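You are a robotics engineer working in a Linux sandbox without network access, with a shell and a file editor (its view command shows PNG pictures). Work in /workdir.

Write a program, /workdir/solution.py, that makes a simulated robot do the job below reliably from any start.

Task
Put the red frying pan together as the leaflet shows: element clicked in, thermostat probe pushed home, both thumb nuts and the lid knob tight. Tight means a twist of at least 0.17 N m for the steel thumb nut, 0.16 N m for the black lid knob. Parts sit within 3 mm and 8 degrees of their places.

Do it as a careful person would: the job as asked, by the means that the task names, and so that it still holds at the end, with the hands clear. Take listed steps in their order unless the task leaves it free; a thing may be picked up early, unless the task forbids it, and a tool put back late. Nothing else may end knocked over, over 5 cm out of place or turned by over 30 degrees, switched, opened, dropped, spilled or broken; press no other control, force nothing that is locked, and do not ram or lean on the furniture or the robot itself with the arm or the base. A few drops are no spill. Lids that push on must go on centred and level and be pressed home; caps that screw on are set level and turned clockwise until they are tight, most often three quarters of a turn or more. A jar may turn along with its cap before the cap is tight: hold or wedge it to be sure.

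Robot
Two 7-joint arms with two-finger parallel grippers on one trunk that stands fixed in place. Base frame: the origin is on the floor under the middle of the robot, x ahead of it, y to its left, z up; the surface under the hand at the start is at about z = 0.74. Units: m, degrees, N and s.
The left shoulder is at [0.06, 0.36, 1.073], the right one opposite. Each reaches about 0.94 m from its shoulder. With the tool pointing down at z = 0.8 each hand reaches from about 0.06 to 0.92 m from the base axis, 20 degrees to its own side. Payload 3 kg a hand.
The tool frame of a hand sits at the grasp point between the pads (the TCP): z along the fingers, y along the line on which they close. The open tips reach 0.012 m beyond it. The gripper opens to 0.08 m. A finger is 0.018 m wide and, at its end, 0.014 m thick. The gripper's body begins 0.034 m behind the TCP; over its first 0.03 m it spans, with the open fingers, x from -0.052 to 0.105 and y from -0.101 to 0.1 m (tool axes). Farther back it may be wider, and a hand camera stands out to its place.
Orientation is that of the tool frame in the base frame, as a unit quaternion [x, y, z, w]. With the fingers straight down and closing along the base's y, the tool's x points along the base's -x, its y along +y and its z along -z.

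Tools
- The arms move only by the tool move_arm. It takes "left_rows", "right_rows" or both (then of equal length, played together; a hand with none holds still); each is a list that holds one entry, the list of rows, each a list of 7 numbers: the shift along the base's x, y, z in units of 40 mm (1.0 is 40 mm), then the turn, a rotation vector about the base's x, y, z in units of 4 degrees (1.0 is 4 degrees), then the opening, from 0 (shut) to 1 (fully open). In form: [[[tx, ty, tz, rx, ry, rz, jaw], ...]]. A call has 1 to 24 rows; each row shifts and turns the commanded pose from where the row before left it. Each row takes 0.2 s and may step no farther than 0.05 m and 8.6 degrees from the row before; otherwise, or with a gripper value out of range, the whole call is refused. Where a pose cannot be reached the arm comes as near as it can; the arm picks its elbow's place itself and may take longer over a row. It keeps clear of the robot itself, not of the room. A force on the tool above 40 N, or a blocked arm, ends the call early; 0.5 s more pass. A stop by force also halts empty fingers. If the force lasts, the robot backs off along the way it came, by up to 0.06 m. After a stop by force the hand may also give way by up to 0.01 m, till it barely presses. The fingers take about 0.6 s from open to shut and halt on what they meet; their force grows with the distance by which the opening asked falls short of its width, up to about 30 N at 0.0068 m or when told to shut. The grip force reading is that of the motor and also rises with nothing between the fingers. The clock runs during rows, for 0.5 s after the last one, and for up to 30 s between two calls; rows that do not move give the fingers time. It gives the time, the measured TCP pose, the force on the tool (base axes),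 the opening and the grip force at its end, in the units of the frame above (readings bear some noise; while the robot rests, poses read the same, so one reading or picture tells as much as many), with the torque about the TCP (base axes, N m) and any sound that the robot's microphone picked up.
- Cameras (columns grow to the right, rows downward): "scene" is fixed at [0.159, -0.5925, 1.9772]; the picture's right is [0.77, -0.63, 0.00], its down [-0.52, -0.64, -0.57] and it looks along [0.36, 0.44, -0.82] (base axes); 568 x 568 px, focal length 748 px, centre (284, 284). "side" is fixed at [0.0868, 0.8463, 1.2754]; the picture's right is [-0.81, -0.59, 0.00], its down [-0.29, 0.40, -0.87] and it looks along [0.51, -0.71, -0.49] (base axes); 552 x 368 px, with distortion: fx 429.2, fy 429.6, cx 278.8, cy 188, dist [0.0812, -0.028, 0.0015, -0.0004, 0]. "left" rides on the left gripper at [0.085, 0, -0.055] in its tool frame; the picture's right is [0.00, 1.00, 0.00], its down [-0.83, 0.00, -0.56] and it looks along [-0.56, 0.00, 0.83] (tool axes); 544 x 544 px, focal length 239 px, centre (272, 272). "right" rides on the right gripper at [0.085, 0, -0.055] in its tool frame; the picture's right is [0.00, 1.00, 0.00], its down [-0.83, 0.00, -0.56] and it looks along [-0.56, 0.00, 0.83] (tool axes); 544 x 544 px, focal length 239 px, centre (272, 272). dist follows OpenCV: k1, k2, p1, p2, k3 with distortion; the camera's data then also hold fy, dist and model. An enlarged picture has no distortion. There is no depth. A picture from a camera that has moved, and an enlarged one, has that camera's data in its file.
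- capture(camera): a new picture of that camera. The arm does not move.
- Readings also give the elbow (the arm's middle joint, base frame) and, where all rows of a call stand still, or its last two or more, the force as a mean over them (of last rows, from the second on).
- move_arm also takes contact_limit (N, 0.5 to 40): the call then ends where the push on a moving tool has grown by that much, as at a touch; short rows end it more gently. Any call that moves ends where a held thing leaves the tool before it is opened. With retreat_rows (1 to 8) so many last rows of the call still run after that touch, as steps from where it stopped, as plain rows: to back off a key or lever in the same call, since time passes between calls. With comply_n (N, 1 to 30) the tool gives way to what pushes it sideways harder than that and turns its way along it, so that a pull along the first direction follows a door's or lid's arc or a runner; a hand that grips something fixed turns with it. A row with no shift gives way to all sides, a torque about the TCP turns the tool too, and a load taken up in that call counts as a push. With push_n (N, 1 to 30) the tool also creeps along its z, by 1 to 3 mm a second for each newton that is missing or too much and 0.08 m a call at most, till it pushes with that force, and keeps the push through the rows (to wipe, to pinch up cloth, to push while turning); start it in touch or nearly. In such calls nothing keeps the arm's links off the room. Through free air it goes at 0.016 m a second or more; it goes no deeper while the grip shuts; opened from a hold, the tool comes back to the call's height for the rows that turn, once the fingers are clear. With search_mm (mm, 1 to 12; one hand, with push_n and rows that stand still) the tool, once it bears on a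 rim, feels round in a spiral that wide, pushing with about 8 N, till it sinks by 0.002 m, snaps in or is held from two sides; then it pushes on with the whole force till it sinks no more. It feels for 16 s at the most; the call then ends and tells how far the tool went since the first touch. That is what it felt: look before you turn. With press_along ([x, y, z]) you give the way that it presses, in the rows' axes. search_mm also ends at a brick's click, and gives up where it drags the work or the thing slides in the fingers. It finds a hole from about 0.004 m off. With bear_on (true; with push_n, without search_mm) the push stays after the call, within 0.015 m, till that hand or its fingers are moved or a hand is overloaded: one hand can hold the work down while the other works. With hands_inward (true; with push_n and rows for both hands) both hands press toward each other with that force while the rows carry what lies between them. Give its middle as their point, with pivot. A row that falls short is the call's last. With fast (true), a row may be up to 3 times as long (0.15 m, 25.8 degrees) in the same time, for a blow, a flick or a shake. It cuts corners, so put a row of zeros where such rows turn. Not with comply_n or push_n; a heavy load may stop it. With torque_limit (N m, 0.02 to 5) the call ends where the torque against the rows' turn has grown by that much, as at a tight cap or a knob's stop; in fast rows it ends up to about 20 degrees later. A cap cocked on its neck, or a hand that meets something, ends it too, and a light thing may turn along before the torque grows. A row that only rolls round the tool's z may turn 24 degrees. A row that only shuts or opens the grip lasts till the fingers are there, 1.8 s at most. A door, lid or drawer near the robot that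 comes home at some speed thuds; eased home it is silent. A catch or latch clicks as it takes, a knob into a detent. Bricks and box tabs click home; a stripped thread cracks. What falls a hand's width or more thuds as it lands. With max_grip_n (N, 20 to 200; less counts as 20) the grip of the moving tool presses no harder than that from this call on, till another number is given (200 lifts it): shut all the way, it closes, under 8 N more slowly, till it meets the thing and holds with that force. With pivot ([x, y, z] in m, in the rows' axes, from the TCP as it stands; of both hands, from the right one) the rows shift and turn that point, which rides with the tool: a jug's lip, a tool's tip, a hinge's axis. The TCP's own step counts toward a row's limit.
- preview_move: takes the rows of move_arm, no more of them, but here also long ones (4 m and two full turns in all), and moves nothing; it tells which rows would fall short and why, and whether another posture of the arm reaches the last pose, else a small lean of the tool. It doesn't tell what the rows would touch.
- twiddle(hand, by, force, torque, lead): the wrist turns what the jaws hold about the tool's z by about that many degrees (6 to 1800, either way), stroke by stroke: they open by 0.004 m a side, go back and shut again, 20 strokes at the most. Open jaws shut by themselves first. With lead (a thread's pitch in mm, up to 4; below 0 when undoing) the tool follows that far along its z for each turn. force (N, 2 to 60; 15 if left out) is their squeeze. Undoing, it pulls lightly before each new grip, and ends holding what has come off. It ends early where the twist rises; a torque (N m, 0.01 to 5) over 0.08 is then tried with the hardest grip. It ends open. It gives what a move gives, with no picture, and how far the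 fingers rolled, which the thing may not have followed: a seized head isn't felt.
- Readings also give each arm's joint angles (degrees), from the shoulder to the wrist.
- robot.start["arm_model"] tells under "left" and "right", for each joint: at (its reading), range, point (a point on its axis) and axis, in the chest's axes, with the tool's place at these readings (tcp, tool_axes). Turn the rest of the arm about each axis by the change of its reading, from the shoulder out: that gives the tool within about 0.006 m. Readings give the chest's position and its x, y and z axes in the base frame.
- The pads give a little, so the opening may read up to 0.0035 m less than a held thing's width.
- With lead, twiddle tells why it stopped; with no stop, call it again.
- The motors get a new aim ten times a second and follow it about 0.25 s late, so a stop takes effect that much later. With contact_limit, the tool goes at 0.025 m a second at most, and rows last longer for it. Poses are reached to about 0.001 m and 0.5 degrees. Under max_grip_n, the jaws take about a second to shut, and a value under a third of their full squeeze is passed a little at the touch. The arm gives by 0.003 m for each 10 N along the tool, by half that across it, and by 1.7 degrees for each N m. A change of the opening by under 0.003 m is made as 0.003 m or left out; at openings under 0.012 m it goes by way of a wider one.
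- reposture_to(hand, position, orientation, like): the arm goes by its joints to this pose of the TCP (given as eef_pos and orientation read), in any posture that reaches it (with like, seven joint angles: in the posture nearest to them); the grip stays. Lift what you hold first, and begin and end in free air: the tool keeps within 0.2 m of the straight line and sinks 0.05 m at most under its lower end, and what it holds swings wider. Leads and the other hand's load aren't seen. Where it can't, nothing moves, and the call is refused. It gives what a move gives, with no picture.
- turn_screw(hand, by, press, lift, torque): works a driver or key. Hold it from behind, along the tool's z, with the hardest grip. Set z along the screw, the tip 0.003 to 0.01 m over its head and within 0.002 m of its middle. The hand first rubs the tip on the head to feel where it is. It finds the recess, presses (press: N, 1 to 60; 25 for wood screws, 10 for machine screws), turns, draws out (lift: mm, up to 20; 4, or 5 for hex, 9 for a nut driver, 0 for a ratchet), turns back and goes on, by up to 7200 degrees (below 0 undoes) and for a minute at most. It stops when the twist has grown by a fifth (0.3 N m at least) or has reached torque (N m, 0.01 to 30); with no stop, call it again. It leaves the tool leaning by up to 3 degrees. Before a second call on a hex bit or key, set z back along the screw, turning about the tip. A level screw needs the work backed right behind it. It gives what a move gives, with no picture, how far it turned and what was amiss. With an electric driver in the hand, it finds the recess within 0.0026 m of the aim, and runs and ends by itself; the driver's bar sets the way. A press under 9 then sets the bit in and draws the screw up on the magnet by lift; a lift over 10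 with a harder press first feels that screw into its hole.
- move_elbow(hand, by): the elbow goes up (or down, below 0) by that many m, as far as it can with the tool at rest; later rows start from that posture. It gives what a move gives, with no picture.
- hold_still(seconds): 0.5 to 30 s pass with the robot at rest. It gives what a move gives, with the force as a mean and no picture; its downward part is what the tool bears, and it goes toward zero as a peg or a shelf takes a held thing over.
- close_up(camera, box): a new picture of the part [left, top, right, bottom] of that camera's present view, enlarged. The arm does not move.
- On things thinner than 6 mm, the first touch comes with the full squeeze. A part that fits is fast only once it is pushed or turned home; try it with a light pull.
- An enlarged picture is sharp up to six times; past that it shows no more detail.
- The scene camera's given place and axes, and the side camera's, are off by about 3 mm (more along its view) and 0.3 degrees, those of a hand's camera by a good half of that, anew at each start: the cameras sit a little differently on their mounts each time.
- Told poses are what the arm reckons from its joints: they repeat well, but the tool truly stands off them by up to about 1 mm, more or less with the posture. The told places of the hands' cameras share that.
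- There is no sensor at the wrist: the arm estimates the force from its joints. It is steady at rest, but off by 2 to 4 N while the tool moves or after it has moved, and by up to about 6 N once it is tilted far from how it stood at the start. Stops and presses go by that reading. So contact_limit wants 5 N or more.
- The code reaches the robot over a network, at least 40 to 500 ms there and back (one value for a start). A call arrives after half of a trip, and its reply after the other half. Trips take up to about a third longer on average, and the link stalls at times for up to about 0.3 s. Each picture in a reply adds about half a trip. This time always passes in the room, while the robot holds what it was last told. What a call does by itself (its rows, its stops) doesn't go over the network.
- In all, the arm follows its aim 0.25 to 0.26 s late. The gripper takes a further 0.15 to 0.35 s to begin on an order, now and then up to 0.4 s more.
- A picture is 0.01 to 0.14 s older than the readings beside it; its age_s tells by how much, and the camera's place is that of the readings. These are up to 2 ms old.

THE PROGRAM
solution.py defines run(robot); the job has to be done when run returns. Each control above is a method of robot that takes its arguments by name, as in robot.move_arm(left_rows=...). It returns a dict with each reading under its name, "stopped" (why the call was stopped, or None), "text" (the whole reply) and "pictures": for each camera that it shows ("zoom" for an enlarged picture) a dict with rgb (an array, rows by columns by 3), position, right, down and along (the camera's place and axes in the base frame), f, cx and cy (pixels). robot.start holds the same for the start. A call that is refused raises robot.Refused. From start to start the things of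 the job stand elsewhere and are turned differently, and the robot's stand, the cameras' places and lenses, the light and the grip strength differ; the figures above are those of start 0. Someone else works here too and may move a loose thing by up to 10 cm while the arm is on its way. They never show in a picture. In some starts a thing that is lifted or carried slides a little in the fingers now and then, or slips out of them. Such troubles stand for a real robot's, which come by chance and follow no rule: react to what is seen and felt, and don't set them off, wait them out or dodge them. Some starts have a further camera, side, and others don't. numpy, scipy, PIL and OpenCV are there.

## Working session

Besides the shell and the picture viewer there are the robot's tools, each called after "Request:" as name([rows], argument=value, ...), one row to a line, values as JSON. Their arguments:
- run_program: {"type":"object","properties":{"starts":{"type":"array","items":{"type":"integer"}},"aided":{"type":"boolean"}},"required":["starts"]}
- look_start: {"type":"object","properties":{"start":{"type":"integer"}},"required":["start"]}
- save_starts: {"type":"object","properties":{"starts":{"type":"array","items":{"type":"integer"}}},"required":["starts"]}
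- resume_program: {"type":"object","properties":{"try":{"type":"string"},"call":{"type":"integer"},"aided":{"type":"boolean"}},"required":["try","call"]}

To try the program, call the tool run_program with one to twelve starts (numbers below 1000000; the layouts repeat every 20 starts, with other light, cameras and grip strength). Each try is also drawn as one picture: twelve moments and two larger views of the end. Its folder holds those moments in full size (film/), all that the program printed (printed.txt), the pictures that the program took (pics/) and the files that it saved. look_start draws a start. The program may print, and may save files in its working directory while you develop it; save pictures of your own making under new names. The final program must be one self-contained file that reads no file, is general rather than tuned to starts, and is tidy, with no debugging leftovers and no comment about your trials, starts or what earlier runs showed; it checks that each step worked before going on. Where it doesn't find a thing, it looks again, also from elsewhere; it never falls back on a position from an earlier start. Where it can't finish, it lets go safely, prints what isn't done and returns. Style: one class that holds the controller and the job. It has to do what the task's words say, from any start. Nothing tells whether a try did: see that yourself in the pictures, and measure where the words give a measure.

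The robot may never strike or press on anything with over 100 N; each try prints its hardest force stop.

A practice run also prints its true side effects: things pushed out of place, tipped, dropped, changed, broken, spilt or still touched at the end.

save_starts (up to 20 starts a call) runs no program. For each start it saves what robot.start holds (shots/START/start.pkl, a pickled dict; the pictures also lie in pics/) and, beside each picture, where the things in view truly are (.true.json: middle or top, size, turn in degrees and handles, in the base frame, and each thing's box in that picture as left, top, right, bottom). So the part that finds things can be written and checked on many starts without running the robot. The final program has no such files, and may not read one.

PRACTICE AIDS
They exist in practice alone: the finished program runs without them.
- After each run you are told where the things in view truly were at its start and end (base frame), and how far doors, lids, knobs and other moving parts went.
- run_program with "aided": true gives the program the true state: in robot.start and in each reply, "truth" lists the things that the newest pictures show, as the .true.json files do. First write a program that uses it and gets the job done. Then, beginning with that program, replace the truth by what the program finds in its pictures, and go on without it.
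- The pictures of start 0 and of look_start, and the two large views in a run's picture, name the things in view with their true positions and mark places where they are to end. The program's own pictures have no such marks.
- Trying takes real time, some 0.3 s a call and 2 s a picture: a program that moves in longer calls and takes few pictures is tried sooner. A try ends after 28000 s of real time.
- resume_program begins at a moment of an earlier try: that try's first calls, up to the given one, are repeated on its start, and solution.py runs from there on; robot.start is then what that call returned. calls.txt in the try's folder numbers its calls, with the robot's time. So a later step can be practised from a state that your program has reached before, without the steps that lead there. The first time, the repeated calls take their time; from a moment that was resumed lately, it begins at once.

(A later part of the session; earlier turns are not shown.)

```bash
cd /workdir; cat src/b_arm.py src/c_vision.py
```

```text
class PanAssembler:
    """The controller and the job."""

    def __init__(self, robot):
        self.robot = robot
        self.reading = robot.start
        self.sounds = []
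        self.jaw = {hand: self.opening(hand) for hand in HANDS}
        self.mount = {hand: CAMERA_MOUNT for hand in HANDS}
        self.chance = np.random.default_rng(0)
        self.hand = None  # the hand at work; the other one is parked
        self.things = []  # all that has been seen
        self.fitted = {}  # the stand and the parts that sit on it, by the name of their step
        self.load = None  # the thing in the fingers
        self.held = None  # its pose in the tool frame
        self.balked = []  # poses of the tool that it failed to reach
        self.unsettled = False  # the hand still stands where a setback left it

    # ------------------------------------------------------------ moving the arms

    def tool(self, hand):
        pose = np.eye(4)
        pose[:3, :3] = Rotation.from_quat(self.reading[f"{hand}_orientation"]).as_matrix()
        pose[:3, 3] = 1000.0 * np.asarray(self.reading[f"{hand}_eef_pos"])
        return pose

    def opening(self, hand):
        return 1000.0 * self.reading[f"{hand}_grip_width"]

    def command(self, name, **arguments):
        try:
            self.reading = getattr(self.robot, name)(**arguments)
        except self.robot.Refused as refusal:
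            raise Setback(f"{name} was refused: {refusal}") from refusal
        if self.reading.get("heard"):
            self.sounds.append(self.reading["heard"])
        return self.reading

    @staticmethod
    def bearing(hand, pose):
        x, y, _ = pose[:3, 3] - SHOULDER[hand]
        return float(np.degrees(np.arctan2(y, x)))

    def wrist_turn(self, hand, pose):
        """How far the last joint stands from the middle of its range."""
        return wrap(yaw_of(pose) - self.bearing(hand, pose) + 45.0 * SIDE[hand])

    def strain(self, hand, pose):
        """Grows as a pose of the tool nears the arm's limits; infinite beyond them."""
        axis = pose[:3, 2]
        head = pose[:3, 3] - 207.0 * axis - SHOULDER[hand]
        stretch = norm(head - 88.0 * unit(head - (head @ axis) * axis))
        spare, turn = min(708.0 - stretch, stretch - 195.0), abs(self.wrist_turn(hand, pose))
        if spare < 0.0 or turn > 146.0:
            return np.inf
        return max(0.0, 1.0 - spare / 40.0) + 0.7 * (turn / 130.0) ** 4

    def between(self, hand, start, end, stride, turn=8.0):
        """Poses along the straight line, with the wrist turning the way that its range allows."""
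        spin = (self.wrist_turn(hand, end) + self.bearing(hand, end)
                - self.wrist_turn(hand, start) - self.bearing(hand, start))
        lean = rotation_between(frame(yaw=spin) @ start, end)
        shift = end[:3, 3] - start[:3, 3]
        count = max(1, int(np.ceil(max(norm(shift) / stride, (abs(spin) + norm(lean)) / turn))))
        poses = []
        for share in np.arange(1, count + 1) / count:
            pose = frame(yaw=(share - 1.0) * spin) @ turned(share * lean) @ frame(yaw=spin) @ start
            pose[:3, 3] = start[:3, 3] + share * shift
            poses.append(pose)
        return poses

    def row(self, hand, start, end):
        return [*((end - start)[:3, 3] / 40.0).tolist(), *(rotation_between(start, end) / 4.0).tolist(),
                float(np.clip(self.jaw[hand] / FULL_OPENING, 0.0, 1.0))]

    def still(self, hand, count):
        return [self.row(hand, DOWN, DOWN)] * count

    def play(self, hand, rows, **options):
        """Runs the rows, in as many calls as they need. True if nothing stopped them."""
        for first in range(0, len(rows), 24):
            if self.command("move_arm", **{f"{hand}_rows": [rows[first:first + 24]]}, **options)["stopped"]:
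                return False
        return True

    def move(self, hand, *waypoints, stride=35.0, rest=1, **options):
        poses = [self.tool(hand)]
        for waypoint in waypoints:
            poses += self.between(hand, poses[-1], waypoint, stride)
        rows = [self.row(hand, start, end) for start, end in zip(poses, poses[1:])]
        return self.play(hand, rows + self.still(hand, rest), **options)

    def go(self, hand, *waypoints, stride=35.0, tolerance=3.0):
        """Moves through free air and makes sure of the last pose."""
        goal = waypoints[-1]
        for _ in range(3):
            if not self.move(hand, *waypoints, stride=stride, rest=2):
                raise Setback(f"the {hand} hand was stopped on its way")
            off, turn = norm((self.tool(hand) - goal)[:3, 3]), norm(rotation_between(self.tool(hand), goal))
            if (off < tolerance and turn < 0.5 + tolerance) or off > 15.0:
                break
            waypoints = [goal]
        if off > 3.0 or turn > 3.5:
            raise Setback(f"the {hand} hand fell short")

    def press(self, hand, newtons, along=(0.0, 0.0, -1.0), rows=8, **options):
        return self.play(hand, self.still(hand, rows), push_n=newtons, press_along=list(along), **options)

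    def set_jaw(self, hand, opening):
        self.jaw[hand] = opening
        self.play(hand, self.still(hand, 3))

    def close_on(self, hand, width):
        """Shuts the jaws in stages, so that they meet the thing gently. True if they hold that width."""
        rows = []
        for opening in (*np.arange(self.jaw[hand] - 8.0, width + 2.0, -8.0), width + 2.0, width - 1.5):
            if opening > 12.0:
                self.jaw[hand] = opening
                rows += self.still(hand, 1)
        self.jaw[hand] = 0.0
        return self.play(hand, rows + self.still(hand, 3)) and self.holds(hand, width)

    def holds(self, hand, width):
        return max(0.5 * width, width - 3.0) < self.opening(hand) < width + 3.0

    # ------------------------------------------------------------ pictures

    def make_view(self, hand, picture):
        """A picture with its camera's calibrated pose and the pose of the tool that took it."""
        told = np.eye(4)
        axes = np.array([picture["right"], picture["down"], picture["along"]], float).T
        told[:3, :3] = Rotation.from_matrix(axes).as_matrix()
        told[:3, 3] = 1000.0 * np.asarray(picture["position"])
        tool = told @ inverse(CAMERA_MOUNT)
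        rgb = np.asarray(picture["rgb"], np.float32)
        blur = 0.6 if picture["f"] < 1.5 * CAMERA_F else 1.0
        return SimpleNamespace(hand=hand, rgb=rgb, tone=cv2.GaussianBlur(np.sqrt(rgb + 4.0), (0, 0), blur),
                               tool=tool, camera=tool @ self.mount[hand], opening=self.opening(hand), load=None,
                               f=picture["f"], centre=np.array([picture["cx"], picture["cy"]]) - 0.5, size=len(rgb))

    def capture(self, hand):
        return self.make_view(hand, self.robot.capture(camera=hand)["pictures"][hand])

    def close_up(self, hand, point, radius):
        """A picture of a ball around the point, enlarged if that gains anything."""
        local = apply(inverse(self.tool(hand) @ self.mount[hand]), point)
        local[2] = max(local[2], 20.0)
        middle = CAMERA_SIZE / 2 + CAMERA_F * local[:2] / local[2]
        size = int(np.clip(2.1 * radius * CAMERA_F * norm(local) / local[2] ** 2, 92, CAMERA_SIZE))
        if size > 0.85 * CAMERA_SIZE:
            return self.capture(hand)
        left, top = (int(np.clip(value - size / 2, 0, CAMERA_SIZE - size)) for value in middle)
        reply = self.robot.close_up(camera=hand, box=[left, top, left + size, top + size])
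        return self.make_view(hand, reply["pictures"]["zoom"])

    @staticmethod
    def project(view, points):
        local = apply(inverse(view.camera), points)
        return view.centre + view.f * local[..., :2] / np.maximum(local[..., 2:], 1.0)

    def visible(self, view, points):
        """Which points lie in the picture and are not behind the hand's own fingers, body or load."""
        pixels = self.project(view, points)
        seen = ((pixels > 3) & (pixels < view.size - 4)).all(axis=-1)
        eye = self.mount[view.hand][:3, 3]
        rays = apply(inverse(view.tool), points) - eye
        seen &= rays[..., 2] > -0.29 * rays[..., 0]
        for x in (10.0, 0.0, -10.0):
            share = (x - eye[0]) / np.minimum(rays[..., 0], -1e-6)
            across = np.abs(eye[1] + share * rays[..., 1]) - view.opening / 2
            depth = eye[2] + share * rays[..., 2]
            seen &= ~((share < 1.0) & (depth < 10.5) & (across > -2.0) & (across < 15.0 + np.maximum(0.0, -0.6 * depth)))
        if view.load:
            seen &= ~hides(*view.load, view.camera[:3, 3], points)
        return seen

    @staticmethod
    def sample(image, pixels):
        pixels = pixels.astype(np.float32)
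        return cv2.remap(image, pixels[..., 0], pixels[..., 1], cv2.INTER_LINEAR, borderMode=cv2.BORDER_REPLICATE)

    # ------------------------------------------------------------ fitting a shape to a picture

    def edges_in_view(self, view, form, pose):
        """The shape's edges and silhouettes in the base frame as far as the view shows them, and how many it could."""
        groups, outlines = [form.edges], []
        for corners in form.solids:
            hull = ConvexHull(self.project(view, apply(pose, corners)))
            loop = corners[np.r_[hull.vertices[::-1], hull.vertices[-1]]]
            run = np.r_[0.0, np.cumsum(np.linalg.norm(np.diff(loop, axis=0), axis=1))]
            stops = np.arange(0.5, run[-1], max(1.5, run[-1] / 120))
            places = np.stack([np.interp(stops, run, loop[:, axis]) for axis in range(3)], axis=1)
            directions = unit(np.diff(loop, axis=0))[np.searchsorted(run, stops) - 1]
            groups.append(np.c_[places, directions, np.tile([*form.outline, 0.0], (len(stops), 1))])
            outlines.append(hull.equations)
        for index, sides in enumerate(outlines, 1):
            for other in set(range(1, len(groups))) - {index}:
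                pixels = self.project(view, apply(pose, groups[other][:, :3]))
                groups[other] = groups[other][(pixels @ sides[:, :2].T + sides[:, 2]).max(axis=1) > 2.0]
        edges, eye = np.vstack(groups), (inverse(pose) @ view.camera)[:3, 3]
        edges[:, :3] += edges[:, 9:] * unit(np.cross(edges[:, 3:6], eye - edges[:, :3]))
        for faces in form.faces:
            outside = faces[:, :3] @ eye + faces[:, 3] + 0.7
            closing = (eye - edges[:, :3]) @ faces[:, :3].T
            shares = outside / np.where(np.abs(closing) < 1e-9, 1e-9, closing)
            enters = np.where(closing > -1e-9, shares, -np.inf).max(axis=1)
            leaves = np.where(closing > -1e-9, np.inf, shares).min(axis=1)
            edges = edges[enters > np.minimum(leaves, 1.0)]
        if form.well:
            floor, radius, brim = form.well
            at_brim = floor[:, :2] + (eye - floor[:, :3])[:, :2] * (brim - floor[:, 2:3]) / (eye[2] - floor[:, 2:3])
            edges = np.vstack([edges, floor[np.hypot(*at_brim.T) < radius - 1.0]])
        edges = moved(edges, pose)
        return edges[self.visible(view, edges[:, :3])], len(edges)

    def match_edges(self, view, edges, reach):
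        """Searches across each edge. Gives its normal, the way to the step found, its strength and the pixel size."""
        rays = view.camera[:3, 3] - edges[:, :3]
        normals = unit(np.cross(edges[:, 3:6], rays))
        pixel = float(np.median(np.linalg.norm(rays, axis=1))) / view.f
        reach = max(reach, 1.5 * pixel)
        half = int(reach / (0.5 * pixel)) + 3
        offsets = 0.5 * pixel * np.arange(-half, half + 1)
        across = edges[:, None, :3] + offsets[:, None] * normals[:, None]
        profile = sum(self.sample(view.tone, self.project(view, across + slide * pixel * edges[:, None, 3:6]))
                      for slide in (-1.5, 0.0, 1.5)) / 3
        steps = profile[:, 4:] - profile[:, :-4]
        offsets = offsets[2:-2]
        strength = np.where(edges[:, 6:9].any(axis=1)[:, None], np.einsum("ijk,ik->ij", steps, edges[:, 6:9]),
                            np.linalg.norm(steps, axis=2))
        before, at, after = strength[:, :-2], strength[:, 1:-1], strength[:, 2:]
        peaks = np.where((at >= before) & (at > after), np.maximum(at, 0.0), 0.0)
        best = (peaks * np.exp(-0.7 * (offsets[1:-1] / reach) ** 2)).argmax(axis=1)
        pick = np.arange(len(edges)), best
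        bend = np.minimum(before[pick] - 2 * at[pick] + after[pick], -1e-6)
        ways = offsets[best + 1] + 0.5 * pixel * np.clip(0.5 * (before[pick] - after[pick]) / bend, -0.5, 0.5)
        return normals, ways, peaks[pick], pixel

    def fit(self, views, form, pose, reach=5.0, rise=2.0, lean=0.3, start=None):
        """Moves the shape, from start or else from pose, until its edges lie on those of the pictures.

        rise and lean say how far the height and the tilt of pose may be off. Gives the new pose
        and the share of the edges that the least favourable picture bears out.
        """
        expected, pose = pose, pose if start is None else start
        spread = np.array([30.0, 30.0, rise, *np.radians([lean, lean, 30.0 if form.period else 0.01])])
        support = 0.0
        for scale in (1.0, 1.0, 0.6, 0.35, 0.2, 0.12):
            window, pivot = max(scale * reach, 0.5), apply(pose, form.middle)
            tables, due = [], []
            for view in views:
                edges, total = self.edges_in_view(view, form, pose)
                if len(edges) > 0.2 * total:
                    normals, ways, strength, pixel = self.match_edges(view, edges, window)
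                    tables.append(np.c_[normals, np.cross(edges[:, :3] - pivot, normals), ways, strength,
                                        np.full(len(edges), pixel), np.full(len(edges), len(due))])
                    due.append(max(len(edges), 0.35 * total))
            if not tables:
                return expected, 0.0
            table = np.vstack(tables)
            rows, (ways, strength, pixel, source) = table[:, :6], table[:, 6:].T
            trust = np.clip(strength / 1.2, 0.0, 1.0) * 40.0 / len(rows) / np.maximum(0.5 * pixel, 0.15 * window) ** 2
            drift = np.r_[pivot - apply(expected, form.middle), np.radians(rotation_between(expected, pose))]
            change = np.zeros(6)
            for width in (0.8, 0.5, 0.3, 0.3):
                weights = trust / (1.0 + ((ways - rows @ change) / np.maximum(width * window, 0.6 * pixel)) ** 2) ** 2
                change = np.linalg.solve(rows.T @ (weights[:, None] * rows) + np.diag(spread ** -2.0),
                                         rows.T @ (weights * ways) - drift / spread ** 2)
            pose = frame(*(pivot + change[:3])) @ turned(np.degrees(change[3:])) @ frame(*-pivot) @ pose
            agree = (np.abs(ways - rows @ change) < np.maximum(0.8 * pixel, 0.4)) & (strength > 0.45)
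            support = (np.bincount(source.astype(int), agree) / due).min()
        return pose, support

    def measure(self, views, name, pose, rise=2.0, lean=1.0, scatter=None, trials=12):
        """The pose of a shape that lies near the given one; scatter() draws other poses to start from."""
        form, best, most = SHAPES[name], pose, 0.0
        for trial in range(trials):
            start = pose
            if trial:
                start = scatter() if scatter else shifted(pose, self.chance.normal(0.0, [3.5, 3.5, rise]))
            found, _ = self.fit(views, form, pose, 5.0, rise, lean, start)
            found, support = self.fit(views, form, pose, 1.5, rise, lean, found)
            if support > most:
                best, most = found, support
            if most > 0.88 or (trial > 3 and most > 0.78):
                break
        if most < form.least:
            raise Setback(f"the pictures don't show the {name} where it was expected")
        return best

    def calibrate(self, hand):
        """Finds where the camera really sits on its mount from the seams of the open finger pads."""
        pads = [PAD_EDGES * [1, -1, 1, -1, 1, -1, 1, 1, 1, 1], PAD_EDGES]
        self.mount[hand] = CAMERA_MOUNT
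        views = [self.close_up(hand, apply(self.tool(hand), pad[:, :3].mean(axis=0)), 17.0) for pad in pads]
        found = []
        for view, pad in zip(views, pads):
            view.camera = CAMERA_MOUNT
            pixels = self.project(view, pad[:, :3])
            normals = unit(np.cross(pad[:, 3:6], CAMERA_MOUNT[:3, 3] - pad[:, :3]))
            across = 2.0 * unit(self.project(view, pad[:, :3] + 0.1 * normals) - pixels)
            slides = np.mgrid[-90:91:2, -90:91:2].reshape(2, -1).T
            grey, places = view.tone.mean(axis=2), pixels + slides[:, None]
            steps = self.sample(grey, places + across) - self.sample(grey, places - across)
            slide = slides[np.clip(steps, -1.0, 1.0).sum(axis=1).argmax()]
            depth = apply(inverse(CAMERA_MOUNT), pad[:, :3])[:, 2:]
            rough = pad.copy()
            rough[:, :3] += (slide * depth / view.f) @ CAMERA_MOUNT[:3, :2].T
            normals, ways, strength, _ = self.match_edges(view, rough, 0.5)
            seen = rough[:, :3] + ways[:, None] * normals
            normals = unit(np.cross(pad[:, 3:6], CAMERA_MOUNT[:3, 3] - seen))
            found.append(np.c_[normals, np.cross(pad[:, :3], normals), ((seen - pad[:, :3]) * normals).sum(axis=1),
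                               np.clip(strength, 0.0, 1.0)])
        found = np.vstack(found)
        rows, ways, trust = found[:, :6], found[:, 6], found[:, 7] * 20.0 / len(found) / 0.08 ** 2
        prior = np.diag(np.r_[3.0, 3.0, 3.0, np.radians([0.12, 0.12, 0.12])] ** -2.0)
        change = np.zeros(6)
        for width in (20.0, 1.0, 0.3, 0.15, 0.1):
            weights = trust / (1.0 + ((ways - rows @ change) / width) ** 2)
            change = np.linalg.solve(rows.T @ (weights[:, None] * rows) + prior, rows.T @ (weights * ways))
        if np.median(np.abs(ways - rows @ change)) > 0.15:
            return False
        self.mount[hand] = inverse(frame(*change[:3]) @ turned(np.degrees(change[3:]))) @ CAMERA_MOUNT
        return True

    # ------------------------------------------------------------ searching a picture

    @staticmethod
    def channels(view):
        """Pictures of how dark, red, pale, warm, cold and light each pixel is, against the view's usual light."""
        rgb = cv2.GaussianBlur(view.rgb, (0, 0), 0.6) + 8.0
        red, green, blue = np.moveaxis(rgb, 2, 0)
        usual = np.percentile(red[:int(0.6 * len(red))], 60)
        warmth = np.log(red / blue)
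        wood = np.percentile(warmth[:int(0.6 * len(red))], 85)
        dark = np.clip((0.68 - red / usual) / 0.12, -1.0, 1.0)
        return {"dark": dark,
                "red": np.clip((red - 2 * green + blue) / (red + green + blue) / 0.1 - 1.0, -1.0, 1.0),
                "pale": np.clip((0.62 * wood - warmth) / 0.12, -1.0, 1.0) * (red > 0.6 * usual),
                "warm": np.clip(warmth / 0.25, -1.0, 3.0),
                "cold": np.maximum(dark, np.clip((0.15 * wood - warmth) / 0.12, -1.0, 1.0)),
                "light": np.log(green / usual) / 0.4,
                "edge": view.tone}

    def plan_view(self, view, image, channel, xs, ys, z):
        """The channel as it lies on a level plane; edges come as the cosine and sine of twice their direction."""
        points = np.stack([*np.meshgrid(xs, ys), np.full((len(ys), len(xs)), z)], axis=-1)
        seen = self.visible(view, points)
        flat = self.sample(image, self.project(view, points))
        if channel != "edge":
            return [(flat * seen).astype(np.float32)]
        scale = 0.25 * 2.0 / (xs[1] - xs[0])
        along_x, along_y = (cv2.Sobel(flat, -1, dx, 1 - dx, scale=scale) for dx in (1, 0))
        xx, yy, xy = ((a * b).sum(axis=2) for a, b in ((along_x, along_x), (along_y, along_y), (along_x, along_y)))
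        size = (xx + yy + 0.6) / np.maximum(seen, 1e-6)
        return [cv2.GaussianBlur((part / size).astype(np.float32), (0, 0), 0.6) for part in (yy - xx, -2 * xy)]

    def candidates(self, view, form, floor, area, count):
        """The best places for the shape within area = (x0, x1, y0, y1), standing at the height floor."""
        grid, margin = form.grid, form.radius + norm(form.middle[:2]) + 10.0
        half = int(margin / grid) + 1
        xs, ys = (np.arange(low - half * grid, high + half * grid, grid) for low, high in (area[:2], area[2:]))
        channels = self.channels(view)
        layers = [(self.plan_view(view, channels[channel], channel, xs, ys, floor + samples[0, 2]), weight, samples)
                  for channel, weight, samples in form.sketch]
        best, best_yaw = np.full((len(ys), len(xs)), -9.0, np.float32), np.zeros((len(ys), len(xs)))
        for yaw in form.yaws:
            score = 0.0
            for maps, weight, samples in layers:
                cells = np.round(apply(frame(yaw=yaw), samples[:, :3])[:, :2] / grid).astype(int) + half
                factors = [1.0]
                if len(maps) == 2:
                    doubled = 2 * (np.arctan2(samples[:, 4], samples[:, 3]) + np.radians(yaw))
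                    factors = [np.cos(doubled), np.sin(doubled)]
                for flat, factor in zip(maps, factors):
                    kernel = np.zeros((2 * half + 1, 2 * half + 1), np.float32)
                    np.add.at(kernel, (cells[:, 1], cells[:, 0]), factor * weight / len(samples))
                    score = score + cv2.filter2D(flat, -1, kernel, borderType=cv2.BORDER_CONSTANT)
            best_yaw[score > best] = yaw
            best = np.maximum(best, score)
        best, found = best[half:-half, half:-half].copy(), []
        for _ in range(count):
            row, column = np.unravel_index(best.argmax(), best.shape)
            found.append((float(best[row, column]),
                          frame(xs[column + half], ys[row + half], floor, best_yaw[row + half, column + half])))
            cv2.circle(best, (int(column), int(row)), int(0.9 * form.radius / grid), -9.0, -1)
        return found
```

```bash
cd /workdir; cat src/d_plan.py
```

```text
    # ------------------------------------------------------------ finding things

    def all_of(self, kind):
        return [thing for thing in self.things if thing.kind == kind]

    def others(self, *left_out):
        return [thing for thing in self.things if not any(thing is other for other in (self.load, *left_out))]

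    def floor_at(self, place):
        """The height on which a loose thing lies there: a tray's floor or the table."""
        on_tray = any((np.abs(apply(inverse(tray.pose), place)[:2]) < (135.0, 175.0)).all()
                      for tray in self.all_of("tray"))
        return TABLE + TRAY_FLOOR * on_tray

    def find(self, views, kind, count, known, floor=None, around=None):
        """Up to count poses of things of this kind in the views, other than the known things."""
        form, sightings, poses = SHAPES[kind], [], []
        for view in views:
            x, y, _ = view.camera[:3, 3] if around is None else around
            area = (x - 150.0, x + 220.0 + form.radius, y - 270.0, y + 270.0)
            if around is not None:
                area = (x - 140.0, x + 140.0, y - 140.0, y + 140.0)
            for score, pose in self.candidates(view, form, floor or TABLE + 2.0, area, count + 4):
                middle = apply(pose, form.middle)
                if score < 0.2 or any(covers(thing, view.camera[:3, 3], middle) for thing in known):
                    continue
                pose[2, 3] = floor or self.floor_at(middle)
                quarters = 4 if form.period == 360.0 and kind in PARTS else 1
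                pose, support = max((self.fit([view], form, pose @ frame(yaw=90.0 * quarter), 8.0, 1.5, 0.1)
                                     for quarter in range(quarters)), key=lambda fit: fit[1])
                if support > form.least:
                    sightings.append((support + min(score, 1.0), pose, view))
        sightings.sort(key=lambda sighting: -sighting[0])
        while sightings and len(poses) < count:
            best = sightings[0][1]
            gaps = [norm((pose - best)[:2, 3]) for _, pose, _ in sightings]
            witnesses = [view for (_, _, view), gap in zip(sightings, gaps) if gap < 10.0]
            poses.append(self.fit(witnesses, form, best, 4.0, 1.5, 0.1)[0])
            sightings = [sighting for sighting, gap in zip(sightings, gaps) if gap > form.radius]
        return poses

    def survey(self, shift):
        """Pictures of the whole work place from high up."""
        views = []
        for hand in sorted(HANDS, key=lambda hand: hand != self.hand):
            self.use(hand)
            self.jaw[hand] = FULL_OPENING
            for x, y in SURVEY_PLACES[hand]:
                self.travel(hand, frame(x + shift[0], y + shift[1], 1085.0) @ DOWN)
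                views.append(self.capture(hand))
        return views

    def take_stock(self):
        wanted = {"tray": 2, "stand": 1, "leaflet": 1, **{kind: part.count for kind, part in PARTS.items()}}
        for shift in SURVEY_SHIFTS:
            views = self.survey(shift)
            for kind, count in wanted.items():
                count -= len(self.all_of(kind))
                if count:
                    self.things += [new_thing(kind, pose) for pose in self.find(views, kind, count, self.things)]
            missing = [kind for kind, count in wanted.items() if len(self.all_of(kind)) < count]
            if not missing:
                break
        if set(missing) - {"tray", "leaflet"}:
            raise Setback(f"not found: {', '.join(missing)}")
        self.fitted["stand"] = self.all_of("stand")[0]

    def locate(self, thing):
        """Looks for a thing that isn't where it was: first close by, then everywhere."""
        place, stand = thing.pose[:3, 3].copy(), self.fitted["stand"]
        hand = min(HANDS, key=lambda hand: norm((place - SHOULDER[hand])[:2]) - 100.0 * (hand == self.hand))
        self.use(hand)
        self.jaw[hand] = FULL_OPENING
        views = [self.look_at(hand, place, 150.0, 0.0, thing)]
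        is_fitted = any(thing is other for other in self.fitted.values())
        apart = self.others(thing, *self.fitted.values())
        searches = [(place[2] if is_fitted else None, apart if is_fitted else self.others(thing))]
        if not is_fitted and norm((place - stand.pose[:3, 3])[:2]) < SPAN["stand"]:
            inside = self.fitted.get("pan", self.fitted.get("dish", stand)).pose[2, 3] + 4.0
            twins = [other for other in self.others(thing) if other.kind == thing.kind]
            searches += [(max(inside, stand.pose[2, 3] + 30.0), apart + twins), (place[2], apart + twins)]
        for shift in (None, *SURVEY_SHIFTS[:2]):
            if shift is not None:
                views = self.survey(shift)
            for floor, known in searches:
                for pose in self.find(views, thing.kind, 1, known, floor, place if shift is None else None):
                    turn = wrap(yaw_of(thing.pose) - yaw_of(pose), SHAPES[thing.kind].period or 1e-6)
                    return frame(*pose[:3, 3], yaw_of(thing.pose) - turn)
        raise Setback(f"the {thing.kind} is nowhere to be seen")

    def find_again(self):
        """Brings the things that were missed up to date. The parts on the stand move with it."""
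        if any(thing.missed for thing in self.fitted.values()):
            guide = self.fitted.get("pan", self.fitted["stand"])
            self.realign(SHAPES[guide.kind], guide.pose, self.locate(guide))
            for thing in self.fitted.values():
                thing.missed = False
        for thing in self.things:
            if thing.missed:
                thing.pose, thing.missed = self.locate(thing), False

    def realign(self, form, expected, found):
        """Moves the stand and all on it as a mark on them was found to have moved; a slight turn counts as play."""
        turn = wrap(yaw_of(found) - yaw_of(expected))
        change = frame(*apply(found, form.middle), turn * (abs(turn) > 1.2)) @ frame(*-apply(expected, form.middle))
        for thing in self.fitted.values():
            thing.pose = change @ thing.pose

    def look_at(self, hand, middle, radius, yaw, bearer, eyes=()):
        """Takes a picture of a ball from a free place in reach, from another side than the given eyes."""
        points = middle + ring(0.6 * radius, 0.0)[:, :3]
        load = (self.load.kind, self.held) if self.load and self.load.kind != "lid" else None

        def blindness(tool):
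            if self.headroom(hand, tool) < 15.0:
                return np.inf
            view = SimpleNamespace(hand=hand, tool=tool, camera=tool @ self.mount[hand], opening=self.jaw[hand],
                                   load=load and (load[0], tool @ load[1]), f=CAMERA_F, size=CAMERA_SIZE,
                                   centre=np.full(2, CAMERA_SIZE / 2))
            seen = self.visible(view, points)
            for thing in self.others(bearer):
                if norm(thing.pose[:2, 3] - middle[:2]) < SPAN[thing.kind] + radius + 100.0:
                    seen &= ~hides(thing.kind, thing.pose, view.camera[:3, 3], points)
            return 4.0 * (1.0 - seen.mean())

        options = []
        for turn, ahead, aside, rise in product((0, -40, 40, -90, 90, 180), (10, 55, 100), (0, -70, 70), (0, 50)):
            height = max(150.0, 1.4 * radius + 60.0) + rise
            tool = frame(*middle, yaw + turn) @ frame(85.0 - ahead, aside, height - 55.0) @ DOWN
            ray = unit((tool @ CAMERA_MOUNT)[:3, 3] - middle)
            likeness = sum(max(0.0, 1.0 - norm(ray - unit(eye - middle)) / 0.5) for eye in eyes)
            cost = 2.0 * likeness + 2.0 * (1.0 - ray[2]) + abs(turn) / 100.0 + rise / 150.0
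            options.append((cost + 0.3 * self.strain(hand, tool), tool))
        _, tool = cheapest(options, blindness)
        if tool is None:
            raise Setback(f"the {hand} hand has no view of the {bearer.kind}")
        self.travel(hand, tool)
        view = self.close_up(hand, middle, radius + 8.0)
        view.load = load and (load[0], view.tool @ load[1])
        return view

    def look_twice(self, hand, name, pose, yaw, bearer):
        """Two pictures of a shape from different sides."""
        middle, radius = apply(pose, SHAPES[name].middle), SHAPES[name].radius
        first = self.look_at(hand, middle, radius, yaw, bearer)
        return [first, self.look_at(hand, middle, radius, yaw, bearer, [first.camera[:3, 3]])]

    def confirm(self, thing, views, name, pose, **options):
        """Measures a shape on the thing, which counts as missed if that fails."""
        thing.missed = True
        pose = self.measure(views, name, pose, **options)
        thing.missed = False
        return pose

    # ------------------------------------------------------------ planning

    @staticmethod
    def crowding(tool, opening, things):
        """Grows as the hand comes near the things; infinite where it would touch one."""
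        points, allowance = hand_points(opening)
        gap = clearance(apply(tool, points), things, allowance)
        return np.inf if gap < 0.0 else 2.0 * max(0.0, 1.0 - gap / 10.0)

    def best_turn(self, hand, kind, pose, grips, things):
        """The cost of the best of the turns that leave a part looking the same, and that turn."""
        def balks(tool):
            return sum(3.0 for other in self.balked if norm((tool - other)[:3, 3]) < 15.0
                       and norm(rotation_between(tool, other)) < 25.0)

        turns = [frame(yaw=yaw) for yaw in np.arange(0.0, 360.0, SHAPES[kind].period or 15.0)]
        options = [(max(self.strain(hand, pose @ turn @ grip) for grip in grips), turn) for turn in turns]
        return cheapest(options, lambda turn: balks(pose @ turn @ grips[0]) + max(
            self.crowding(pose @ turn @ grip, PARTS[kind].opening, things) for grip in grips))

    def route(self, kind, start, goal, stations, before, after):
        """The cost and choice of hand and grip to take a part from start and hold it at the stations about goal."""
        def complete(route):
            taking, route.take = self.best_turn(route.hand, kind, start, [route.grip], before)
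            if route.take is None:
                return np.inf
            putting, route.put = self.best_turn(route.hand, kind, goal, [at @ route.grip for at in stations], after)
            return taking + putting

        return cheapest([(cost, SimpleNamespace(hand=hand, grip=grip))
                         for hand in HANDS for cost, grip in PARTS[kind].grips], complete)

    def turning_hand(self, kind, pose, things):
        """The cost and choice of hand and turn to screw a part down, with room to spin all the way round."""
        grip = PARTS[kind].grips[0][1]
        if max(self.crowding(pose @ frame(yaw=yaw) @ grip, FULL_OPENING if kind == "knob" else 40, things)
               for yaw in range(0, 360, 30)) == np.inf:
            return np.inf, None
        choices = [(*self.best_turn(hand, kind, pose, [grip], things), hand) for hand in HANDS]
        cost, turn, hand = min(choices, key=lambda choice: choice[0] - 0.5 * (choice[2] == self.hand))
        return cost, (hand, turn)

    def free_spot(self, thing, things, extra):
        """The nearest free, level place on or between the trays for which extra(place) is low."""
        corners = [apply(other.pose, footprint(other.kind))[:, :2] for other in self.things if other.kind != "leaflet"]
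        border = ConvexHull(np.vstack(corners)).equations

        def cost(spot):
            points = apply(spot, footprint(thing.kind, 12.0))
            if (points[:, :2] @ border[:, :2].T + border[:, 2]).max() > 0.0 or clearance(points, things) < 0.0:
                return np.inf
            return max(0.0, extra(spot) - 3.0)

        x0, y0, _ = thing.pose[:3, 3]
        yaws = yaw_of(thing.pose) + np.arange(0.0, SHAPES[thing.kind].period or 1.0, 90.0)
        places = product(x0 + np.arange(-400.0, 401.0, 20.0), y0 + np.arange(-500.0, 501.0, 20.0))
        spots = [frame(x, y, self.floor_at((x, y, 0.0)), yaw) for x, y in places
                 if (border @ (x, y, 1.0)).max() < 0.0 for yaw in yaws]
        return cheapest([(0.02 * norm((spot - thing.pose)[:2, 3]), spot) for spot in spots], cost)[1]

    def seat_of(self, step):
        return self.fitted[step.base].pose @ step.seat

    def suits(self, stand_pose):
        """Whether upright hands can do every step with the stand there."""
        whole = assembled(stand_pose)
        things = [*self.all_of("tray"), *self.all_of("leaflet"), whole["stand"]]
        for step in STEPS:
            part, goal = PARTS[step.kind], whole[step.name].pose
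            if step.kind in SCREWS:
                cost = self.turning_hand(step.kind, goal, things)[0]
            else:
                cost = min(self.best_turn(hand, step.kind, goal, [at @ grip for at in part.stations], things)[0]
                           for hand in HANDS for cost, grip in part.grips if cost == 0.0)
            if cost == np.inf:
                return False
            things.append(whole[step.name])
        return True
```

```bash
cd /workdir; cat src/e_job.py src/f_run.py
```

```text
    # ------------------------------------------------------------ handling things

    def use(self, hand):
        """Makes this the hand at work, with the other one out of its way."""
        if self.hand not in (None, hand):
            self.travel(self.hand, PARKING[self.hand])
        self.hand = hand

    def headroom(self, hand, tool):
        points, allowance = hand_points(round(self.jaw[hand]))
        gap = clearance(apply(tool, points), self.others(), allowance)
        if self.load:
            gap = min(gap, clearance(apply(tool @ self.held, footprint(self.load.kind)), self.others()))
        return gap

    def travel(self, hand, goal, tolerance=3.0):
        """Goes to the goal on the lowest way that keeps clear of all that is known."""
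        start = self.tool(hand)
        for height in min(start[2, 3], goal[2, 3]) + np.arange(0.0, 330.0, 15.0):
            up, over = (raised(pose, max(0.0, height - pose[2, 3])) for pose in (start, goal))
            if all(self.headroom(hand, tool) > 20.0 for tool in (up, *self.between(hand, up, over, 20.0))):
                break
        self.go(hand, up, over, goal, stride=28.0 if self.load else 38.0, tolerance=tolerance)

    def rise(self, hand, height):
        self.go(hand, raised(self.tool(hand), height), stride=12.0)

    def lower(self, hand, tool):
        """Brings the empty hand straight down to the pose, unless it meets something."""
        self.go(hand, raised(tool, self.tool(hand)[2, 3] - tool[2, 3]), tolerance=0.5)
        self.move(hand, tool, stride=5.0, contact_limit=8.0)
        if norm((self.tool(hand) - tool)[:3, 3]) > 2.5:
            self.balked.append(tool)
            raise Setback(f"the {hand} hand met something on its way down")

    def approach(self, hand, thing, grip):
        """Measures the thing from two sides and brings the open fingers around it."""
        kind, form = thing.kind, SHAPES[thing.kind]
        self.use(hand)
        self.jaw[hand] = PARTS[kind].opening
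        hover = HEIGHT[kind] - grip[2, 3] + FINGERTIP + 20.0
        last_eye = (raised(thing.pose @ grip, hover) @ CAMERA_MOUNT)[:3, 3]
        views = [self.look_at(hand, apply(thing.pose, form.middle), form.radius, yaw_of(thing.pose @ grip), thing,
                              [last_eye])]
        first = self.confirm(thing, views, kind, thing.pose, lean=1.5)
        self.travel(hand, raised(first @ grip, hover))
        views.append(self.close_up(hand, apply(first, form.middle), form.radius + 6.0))
        thing.pose = self.confirm(thing, views, kind, first, rise=3.0, lean=1.5)
        self.lower(hand, thing.pose @ grip)

    def grasp(self, hand, thing, grip):
        self.approach(hand, thing, grip)
        if not self.close_on(hand, PARTS[thing.kind].width):
            thing.missed = True
            self.set_jaw(hand, PARTS[thing.kind].opening)
            raise Setback(f"the fingers missed the {thing.kind}")
        self.load, self.held = thing, inverse(self.tool(hand)) @ thing.pose

    def fetch(self, thing, route):
        thing.pose = thing.pose @ route.take
        self.grasp(route.hand, thing, route.grip)
        self.rise(route.hand, 35.0)
        self.check_load(route.hand)

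    def check_load(self, hand):
        """Measures how the load sits in the fingers, in which it may have slid."""
        kind, form = self.load.kind, SHAPES[self.load.kind]
        if not self.holds(hand, PARTS[kind].width):
            raise Setback(f"the {kind} slipped out of the fingers")
        view = self.close_up(hand, apply(self.tool(hand) @ self.held, form.middle), form.radius + 12.0)

        def scatter():
            across, down, roll, swing = self.chance.normal(0.0, [2.0, 3.5, 6.0 if PARTS[kind].width < 6 else 1.0, 7.0])
            return view.tool @ frame(across, 0.0, down + 2.0) @ turned([roll, swing, 0.0]) @ self.held

        self.held = inverse(view.tool) @ self.measure([view], kind, view.tool @ self.held, 4.0, 4.0, scatter, 40)

    def carrying(self, pose):
        """The pose of the tool that puts the load at this pose."""
        return pose @ inverse(self.held)

    def load_pose(self):
        return self.tool(self.hand) @ self.held

    def touch_down(self, hand, goal, lead_in):
        """Brings the load over the goal and lowers it until it bears. Gives how far above the goal it stands."""
        self.travel(hand, self.carrying(raised(goal, lead_in + 24.0)))
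        self.check_load(hand)
        self.go(hand, *(self.carrying(raised(goal, lead_in + height)) for height in (24.0, 6.0)),
                stride=8.0, tolerance=0.45)
        self.move(hand, self.carrying(raised(goal, -4.0)), stride=3.0, contact_limit=6.0)
        return self.load_pose()[2, 3] - goal[2, 3]

    def let_go(self, hand):
        thing, self.load.pose, self.load = self.load, self.load_pose(), None
        self.set_jaw(hand, PARTS[thing.kind].opening)
        self.rise(hand, HEIGHT[thing.kind] + thing.pose[2, 3] - self.tool(hand)[2, 3] + FINGERTIP + 12.0)

    def set_aside(self, thing, step, then):
        """Moves a part to a place from where it can be taken to its seat when the things stand as they will then."""
        now, kind, seat = self.others(thing), thing.kind, assembled(self.fitted["stand"].pose)[step.name].pose

        def routes(spot):
            onward = self.route(kind, spot, seat, PARTS[kind].stations, then, then[:1 + STEPS.index(step)])
            return self.route(kind, thing.pose, spot, [frame()], now, now), onward

        spot = self.free_spot(thing, now + then, lambda spot: sum(cost for cost, _ in routes(spot)))
        if spot is None:
            return False
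        route = routes(spot)[0][1]
        self.fetch(thing, route)
        self.touch_down(route.hand, spot @ route.put, 2.0)
        self.let_go(route.hand)
        return True

    def back_off(self):
        """After a setback: sets down what is held, or notes that it fell, and lifts the hand."""
        hand, thing = self.hand, self.load
        if thing and self.opening(hand) > 0.5 * PARTS[thing.kind].width:
            self.rise(hand, 35.0)

            def best_turn(spot):
                return self.best_turn(hand, thing.kind, spot, [inverse(self.held)], self.others())

            spot = self.free_spot(thing, self.others(), lambda spot: best_turn(spot)[0])
            spot = thing.pose if spot is None else spot @ best_turn(spot)[1]
            self.travel(hand, self.carrying(raised(spot, 40.0)))
            self.move(hand, self.carrying(raised(spot, -8.0)), stride=5.0, contact_limit=6.0)
            self.let_go(hand)
            thing.missed = True
        elif thing:
            thing.pose, thing.missed, self.load = levelled(self.load_pose()), True, None
            thing.pose[2, 3] = self.floor_at(thing.pose[:3, 3])
        self.rise(hand, 40.0)

    def persist(self, action, *arguments, tries=5):
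        """Runs an action, and after each setback runs it anew."""
        for remaining in reversed(range(tries)):
            try:
                if self.unsettled:
                    self.back_off()
                    self.unsettled = False
                self.find_again()
                return action(*arguments)
            except Setback as setback:
                self.unsettled = True
                if not remaining:
                    raise
                print(f"Trying again: {setback}")

    # ------------------------------------------------------------ getting ready

    def measure_stand(self):
        stand = self.fitted["stand"]
        hand = min(HANDS, key=lambda hand: norm(stand.pose[:3, 3] - SHOULDER[hand]) - 100.0 * (hand == self.hand))
        self.use(hand)
        views = self.look_twice(hand, "stand", stand.pose, 0.0, stand)
        stand.pose = levelled(self.confirm(stand, views, "stand", stand.pose, lean=0.1))

    def place_stand(self):
        """Draws the stand a little way if a step would be out of reach or too near the leaflet."""
        stand = self.fitted["stand"]
        first = stand.pose.copy()
        for _ in range(3):
            self.measure_stand()
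            if self.suits(stand.pose):
                return
            around = [thing for thing in self.others(stand) if thing.kind != "tray"]

            def unfit(shift):
                pose = shifted(stand.pose, shift)
                free = clearance(apply(pose, footprint("stand")), around) > 3.0
                return 0.0 if free and self.suits(pose) and self.suits(shifted(pose, -4.0 * unit(shift))) else np.inf

            shifts = [np.array([x, y, 0.0]) for x, y in product(np.arange(-60.0, 1.0, 6.0), np.arange(-42.0, 43.0, 6.0))]
            _, shift = cheapest([(norm(shift), shift) for shift in shifts
                                 if norm((shifted(stand.pose, shift) - first)[:2, 3]) < 45.0], unfit)
            if shift is None:
                return
            self.drag_stand(shift)

    def drag_stand(self, shift):
        """Pinches the stand's wall on the leading side and slides it over the table."""
        stand, options = self.fitted["stand"], []
        for hand, angle, yaw in product(HANDS, (90, 60, 120, 35, 145, -35, -145, -55, -125), (90, -90)):
            tool = stand.pose @ frame(yaw=angle) @ frame(83.0, 0.0, 60.0, yaw) @ DOWN
            lead = unit((tool - stand.pose)[:2, 3]) @ unit(shift[:2])
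            options.append((self.strain(hand, tool) + 4.0 * (1.0 - lead), (hand, tool)))
        _, choice = cheapest(options, lambda option: self.crowding(option[1], 34, self.others(stand)))
        if choice is None:
            return
        hand, tool = choice
        self.use(hand)
        self.jaw[hand] = 34.0
        self.travel(hand, raised(tool, 45.0))
        self.lower(hand, tool)
        if self.close_on(hand, 18.0):
            self.move(hand, shifted(tool, shift), stride=3.0, rest=3)
            stand.pose = shifted(stand.pose, (*(self.tool(hand) - tool)[:2, 3], 0.0))
        self.set_jaw(hand, 34.0)
        self.rise(hand, 45.0)

    def clear_the_way(self):
        """Sets aside the small parts that the growing pan would shut in."""
        whole = list(assembled(self.fitted["stand"].pose).values())
        for index, step in reversed(list(enumerate(STEPS))):
            if step.kind in (later.kind for later in STEPS[index + 1:]) or SPAN[step.kind] > 60.0:
                continue
            gone = {earlier.kind for earlier in STEPS[:index]} - {step.kind}
            for thing in self.all_of(step.kind):
                then = whole[:index + 1] + [other for other in self.others(thing, self.fitted["stand"])
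                                            if other.kind not in gone]
                if min(cost + self.best_turn(hand, step.kind, thing.pose, [grip], then)[0]
                       for hand in HANDS for cost, grip in PARTS[step.kind].grips) > 3.5:
                    self.set_aside(thing, step, then)

    # ------------------------------------------------------------ the steps of the leaflet

    def aim(self, hand, step, yaw):
        """Measures the marks by which a step finds its seat."""
        views = None
        for name, bearer, offset in step.marks:
            thing = self.fitted[bearer]
            views = views or self.look_twice(hand, name, thing.pose @ offset, yaw, thing)
            expected = thing.pose @ offset
            self.realign(SHAPES[name], expected, self.confirm(thing, views, name, expected))

    def bring(self, thing, step):
        """Takes the part to its seat, by way of a place that both hands reach if one hand can't do it."""
        part = PARTS[step.kind]
        for _ in range(2):
            around = self.others(thing)
            _, route = self.route(step.kind, thing.pose, self.seat_of(step), part.stations, around, around)
            if route or not self.set_aside(thing, step, [*self.fitted.values(),
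                                                         *self.others(thing, *self.fitted.values())]):
                break
        if not route:
            raise Setback(f"no hand can take the {step.name} to its place")
        hand = route.hand
        self.fetch(thing, route)
        for _ in range(3):
            self.aim(hand, step, yaw_of(self.carrying(self.seat_of(step) @ route.put)))
            goal = self.seat_of(step) @ route.put @ part.stations[0]
            if self.touch_down(hand, goal, part.lead_in) > part.leeway:
                self.press(hand, 8.0, **({"search_mm": 4.0} if part.pegged else {}))
            if self.load_pose()[2, 3] - goal[2, 3] < part.leeway:
                break
            self.rise(hand, part.lead_in + 20.0)
        else:
            raise Setback(f"the {step.name} doesn't go down into its place")
        if step.kind == "element":
            self.click_in(hand, (15.0, 22.0, 28.0))
        if step.kind == "probe":
            self.push_home(hand, step)
        self.let_go(hand)

    def click_in(self, hand, forces):
        self.sounds.clear()
        for newtons in forces:
            self.press(hand, newtons)
            if self.sounds:
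                break

    def push_home(self, hand, step):
        """Slides the held probe along the tongue, then pushes harder and harder until it goes no farther."""
        seat = self.seat_of(step)
        along = seat[:3, 1]

        def way_left():
            return (seat - self.load_pose())[:3, 3] @ along

        self.move(hand, shifted(self.tool(hand), (way_left() * along) + (0.0, 0.0, 0.5)), stride=3.0, contact_limit=6.0)
        for newtons in (8.0, 12.0, 16.0, 20.0, 25.0, 30.0):
            before = way_left()
            self.press(hand, newtons, along, rows=10)
            if way_left() < -2.0 or (way_left() < 1.0 and before - way_left() < 1.0):
                break

    def tighten(self, thing, step):
        """Runs a nut or the knob down its stud until it is tight."""
        _, choice = self.turning_hand(step.kind, thing.pose, self.others(thing))
        if choice is None:
            raise Setback(f"no hand has room to turn the {step.name}")
        hand, turn = choice
        thing.pose = levelled(thing.pose) @ turn
        self.approach(hand, thing, PARTS[step.kind].grips[0][1])
        if not self.engaged(thing, step):
            raise Setback(f"the {step.name} isn't on its stud")
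        yaw, left = yaw_of(self.tool(hand)), 360.0 * self.misplacement(thing, step)[2] / PITCH + 500.0
        while left > 10.0:
            reply = self.command("twiddle", hand=hand, by=min(left, 900.0), lead=PITCH, torque=0.3)
            left = 0.0 if reply["stopped"] else left - max(reply["fingers rolled"], 90.0)
        self.jaw[hand] = PARTS[step.kind].opening
        thing.pose[2, 3] = self.seat_of(step)[2, 3]
        if step.kind == "knob":
            self.go(hand, frame(*thing.pose[:3, 3], yaw) @ PARTS["knob"].grips[0][1], tolerance=0.5)
            self.wring_knob(hand)
        self.rise(hand, 30.0)

    def wring_knob(self, hand):
        """The lid would spin with its knob, so the hand bears down on it while it gives the last twist."""
        def twist():
            readings = [self.press(hand, 18.0, rows=1) and self.reading[f"{hand}_wrist_torque"][2] for _ in range(4)]
            return float(np.mean(readings))

        if not self.close_on(hand, PARTS["knob"].width):
            self.set_jaw(hand, PARTS["knob"].opening)
            raise Setback("the fingers missed the knob")
        self.press(hand, 18.0)
        slack = twist()
        stopped = not self.play(hand, [self.row(hand, DOWN, frame(yaw=-1.8) @ DOWN)] * 22, push_n=18.0, torque_limit=0.55)
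        tight = stopped or twist() - slack > 0.2
        self.set_jaw(hand, PARTS["knob"].opening)
        if not tight:
            raise Setback("the knob still turns freely")

    def misplacement(self, thing, step):
        return apply(inverse(self.seat_of(step)), thing.pose[:3, 3])

    def engaged(self, thing, step):
        """Whether the part is in its seat or on its way into it."""
        part, (x, y, z) = PARTS[step.kind], self.misplacement(thing, step)
        behind, above = part.stations[0][1:3, 3]
        turn = wrap(yaw_of(thing.pose) - yaw_of(self.seat_of(step)), SHAPES[step.kind].period or 1e-6)
        return (np.hypot(x, y - np.clip(y, behind, 0.0)) < 2.8 and z < above + part.leeway
                and abs(turn) < 7.0 and tilt_of(thing.pose) < 7.0)

    def inspect(self, thing, step):
        """Measures the part that was let go. True if it sits in its seat."""
        seat, hand = self.seat_of(step), self.hand
        views = self.look_twice(hand, step.kind, thing.pose, yaw_of(self.tool(hand)), thing)
        expected = frame(*seat[:3, 3], yaw_of(thing.pose))
        thing.pose = self.confirm(thing, views, step.kind, expected, rise=4.0, lean=3.0, trials=24)
        _, y, z = self.misplacement(thing, step)
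        return self.engaged(thing, step) and z < 2.0 and y > -2.8

    def fit_part(self, thing, step):
        if not self.engaged(thing, step):
            self.bring(thing, step)
        if step.kind in SCREWS:
            self.tighten(thing, step)
        if not self.inspect(thing, step):
            raise Setback(f"the {step.name} doesn't sit right")
        thing.pose = levelled(thing.pose)
        self.fitted[step.name] = thing

    def choose(self, step):
        """The loose part that is easiest to take to the step's seat."""
        def cost(thing):
            around = self.others(thing)
            return self.route(step.kind, thing.pose, self.seat_of(step), PARTS[step.kind].stations, around, around)[0]

        return min((thing for thing in self.others(*self.fitted.values()) if thing.kind == step.kind), key=cost)

    def work(self):
        try:
            for hand in reversed(HANDS):
                self.use(hand)
                self.calibrate(hand)
            self.persist(self.take_stock, tries=2)
            self.persist(self.place_stand)
            self.persist(self.clear_the_way)
            for step in STEPS:
                self.persist(self.fit_part, self.choose(step), step)
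        except Setback as setback:
            print(f"Not done: {', '.join(step.name for step in STEPS if step.name not in self.fitted)} ({setback})")
        self.leave()

    def leave(self):
        """Lets go of what is still held and takes the hand away."""
        for _ in range(3):
            try:
                if self.unsettled:
                    self.back_off()
                return self.travel(self.hand, PARKING[self.hand])
            except Setback as setback:
                self.unsettled = True
                print(f"While leaving: {setback}")


def run(robot):
    PanAssembler(robot).work()
```

```bash
cd /workdir; cat dev/full.py dev/t_plan.py dev/build.py; ls runs/007_start20 runs/028_start9 shots | head -80
```

```text
import sys,pickle,time,glob,json,numpy as np,cv2
exec(compile(''.join(open('/workdir/src/'+p).read() for p in('a_head.py','b_arm.py','c_vision.py','d_plan.py','e_job.py')),'src','exec'))
np.set_printoptions(precision=1,suppress=True,linewidth=170)
NAMES={'stand':'stand','dish':'reflector','element':'element','pan':'red pan','handle':'handle','nut':'nut','lid':'glass','knob':'knob','probe':'probe','tray':'tray','leaflet':'leaflet'}
OFF={'stand':(0,37.5),'handle':(-19,0),'probe':(0,-11.5),'leaflet':(0,-96.5)}
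def true_pose(kind,t):
    z=t['foot_top_z'][0]*1000+(2 if kind=='handle' else 0)
    return frame(t['centre'][0]*1000,t['centre'][1]*1000,z,t['yaw'])@frame(*OFF.get(kind,(0,0)))
def load_sv(s): return pickle.load(open(glob.glob(f'/workdir/runs/00[78]_start{s}/sv.pkl')[0],'rb'))
def show(p): return f"{p[:3,3]} yaw {yaw_of(p):.1f} tilt {tilt_of(p):.1f}"
def blank():
    r=SimpleNamespace(start={f'{h}_grip_width':.08 for h in HANDS}); return PanAssembler(r)
def true_things(s):
    return [new_thing(k,true_pose(k,t)) for t in load_sv(s)[1] for k in NAMES if NAMES[k] in t['name']]
def grid(ims,cols,out):
    ims=list(ims)
    while len(ims)%cols: ims.append(ims[0]*0)
    cv2.imwrite(out,np.vstack([np.hstack(ims[i:i+cols]) for i in range(0,len(ims),cols)]))
def load_pic(path):
    d=json.load(open(path+'.json')); d['rgb']=cv2.imread(path+'.png')[:,:,::-1].copy(); return d
def draw(v,view,form,pose,k=1.0,gain=0.7):
    im=cv2.resize((255*(view.rgb[:,:,::-1]/255)**gain).astype(np.uint8),None,fx=k,fy=k,interpolation=cv2.INTER_CUBIC)
    e,_=v.edges_in_view(view,form,pose)
    if len(e):
        n,w,s,px=v.match_edges(view,e,0.6)
        for (u,x),ww,ss in zip((v.project(view,e[:,:3])+0.5)*k-0.5,w,s):
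            cv2.circle(im,(int(u*8),int(x*8)),8,(0,255,0) if abs(ww)<max(.8*px,.4) and ss>.45 else (0,0,255),-1,cv2.LINE_AA,3)
    return im
from full import *
class P(PanAssembler):
    def measure_stand(s): pass
    def use(s,h): s.hand=h
    def drag_stand(s,shift): print('  DRAG',shift); st=s.fitted['stand']; st.pose=shifted(st.pose,shift)
    def fetch(s,thing,route):
        thing.pose=thing.pose@route.take; s.hand=route.hand; s.load=thing; s.held=inverse(route.grip); t=thing.pose@route.grip
        s.txt=f"{thing.kind}:{route.hand[0]}"+(f" lean{tilt_of(route.grip):.0f}" if thing.kind not in('dish','pan') and tilt_of(route.grip)>1 else '')+(' high' if thing.kind=='nut' and route.grip[2,3]>20 else '')+f" c{s.crowding(t,PARTS[thing.kind].opening,s.others()):.1f}"
    def aim(s,*a): pass
    def touch_down(s,h,goal,l): s.goal=goal; return 0
    def load_pose(s): return s.goal
    def click_in(s,*a): pass
    def push_home(s,h,step): s.goal=s.seat_of(step)
    def let_go(s,h):
        far=norm((s.goal-s.fitted['stand'].pose)[:2,3])
        print(s.txt+(f' ASIDE{s.goal[:2,3]}' if s.goal[2,3]<750 else ''),end=' | '); s.load.pose=s.goal; s.load=None
    def tighten(s,thing,step):
        c,ch=s.turning_hand(step.kind,thing.pose,s.others(thing)); print('turn',ch and ch[0][0],end=' | ')
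        if ch: s.hand=ch[0]
    def inspect(s,thing,step): thing.pose=s.seat_of(step); return True
for n in eval(sys.argv[1]):
    s=P(SimpleNamespace(start={f'{h}_grip_width':.08 for h in HANDS})); s.things=true_things(20+n); s.fitted['stand']=s.all_of('stand')[0]
    print('L',n); t0=time.time()
    try:
        s.place_stand(); print('  suits',s.suits(s.fitted['stand'].pose),end=' '); s.clear_the_way()
        for st in STEPS: s.fit_part(s.choose(st),st)
    except Setback as e: print('FAIL',e)
    print(round(time.time()-t0))
import sys
parts=sys.argv[1:]
open('/workdir/solution.py','w').write(''.join(open('/workdir/'+p).read() for p in parts))
runs/007_start20:
calls.txt
film
film.png
pics
printed.txt
solution.py
sv.pkl

runs/028_start9:
calls.txt
film
film.png
pics
printed.txt
solution.py

shots:
0
1
10
11
12
13
14
15
16
17
18
19
2
3
4
5
6
7
8
9
```

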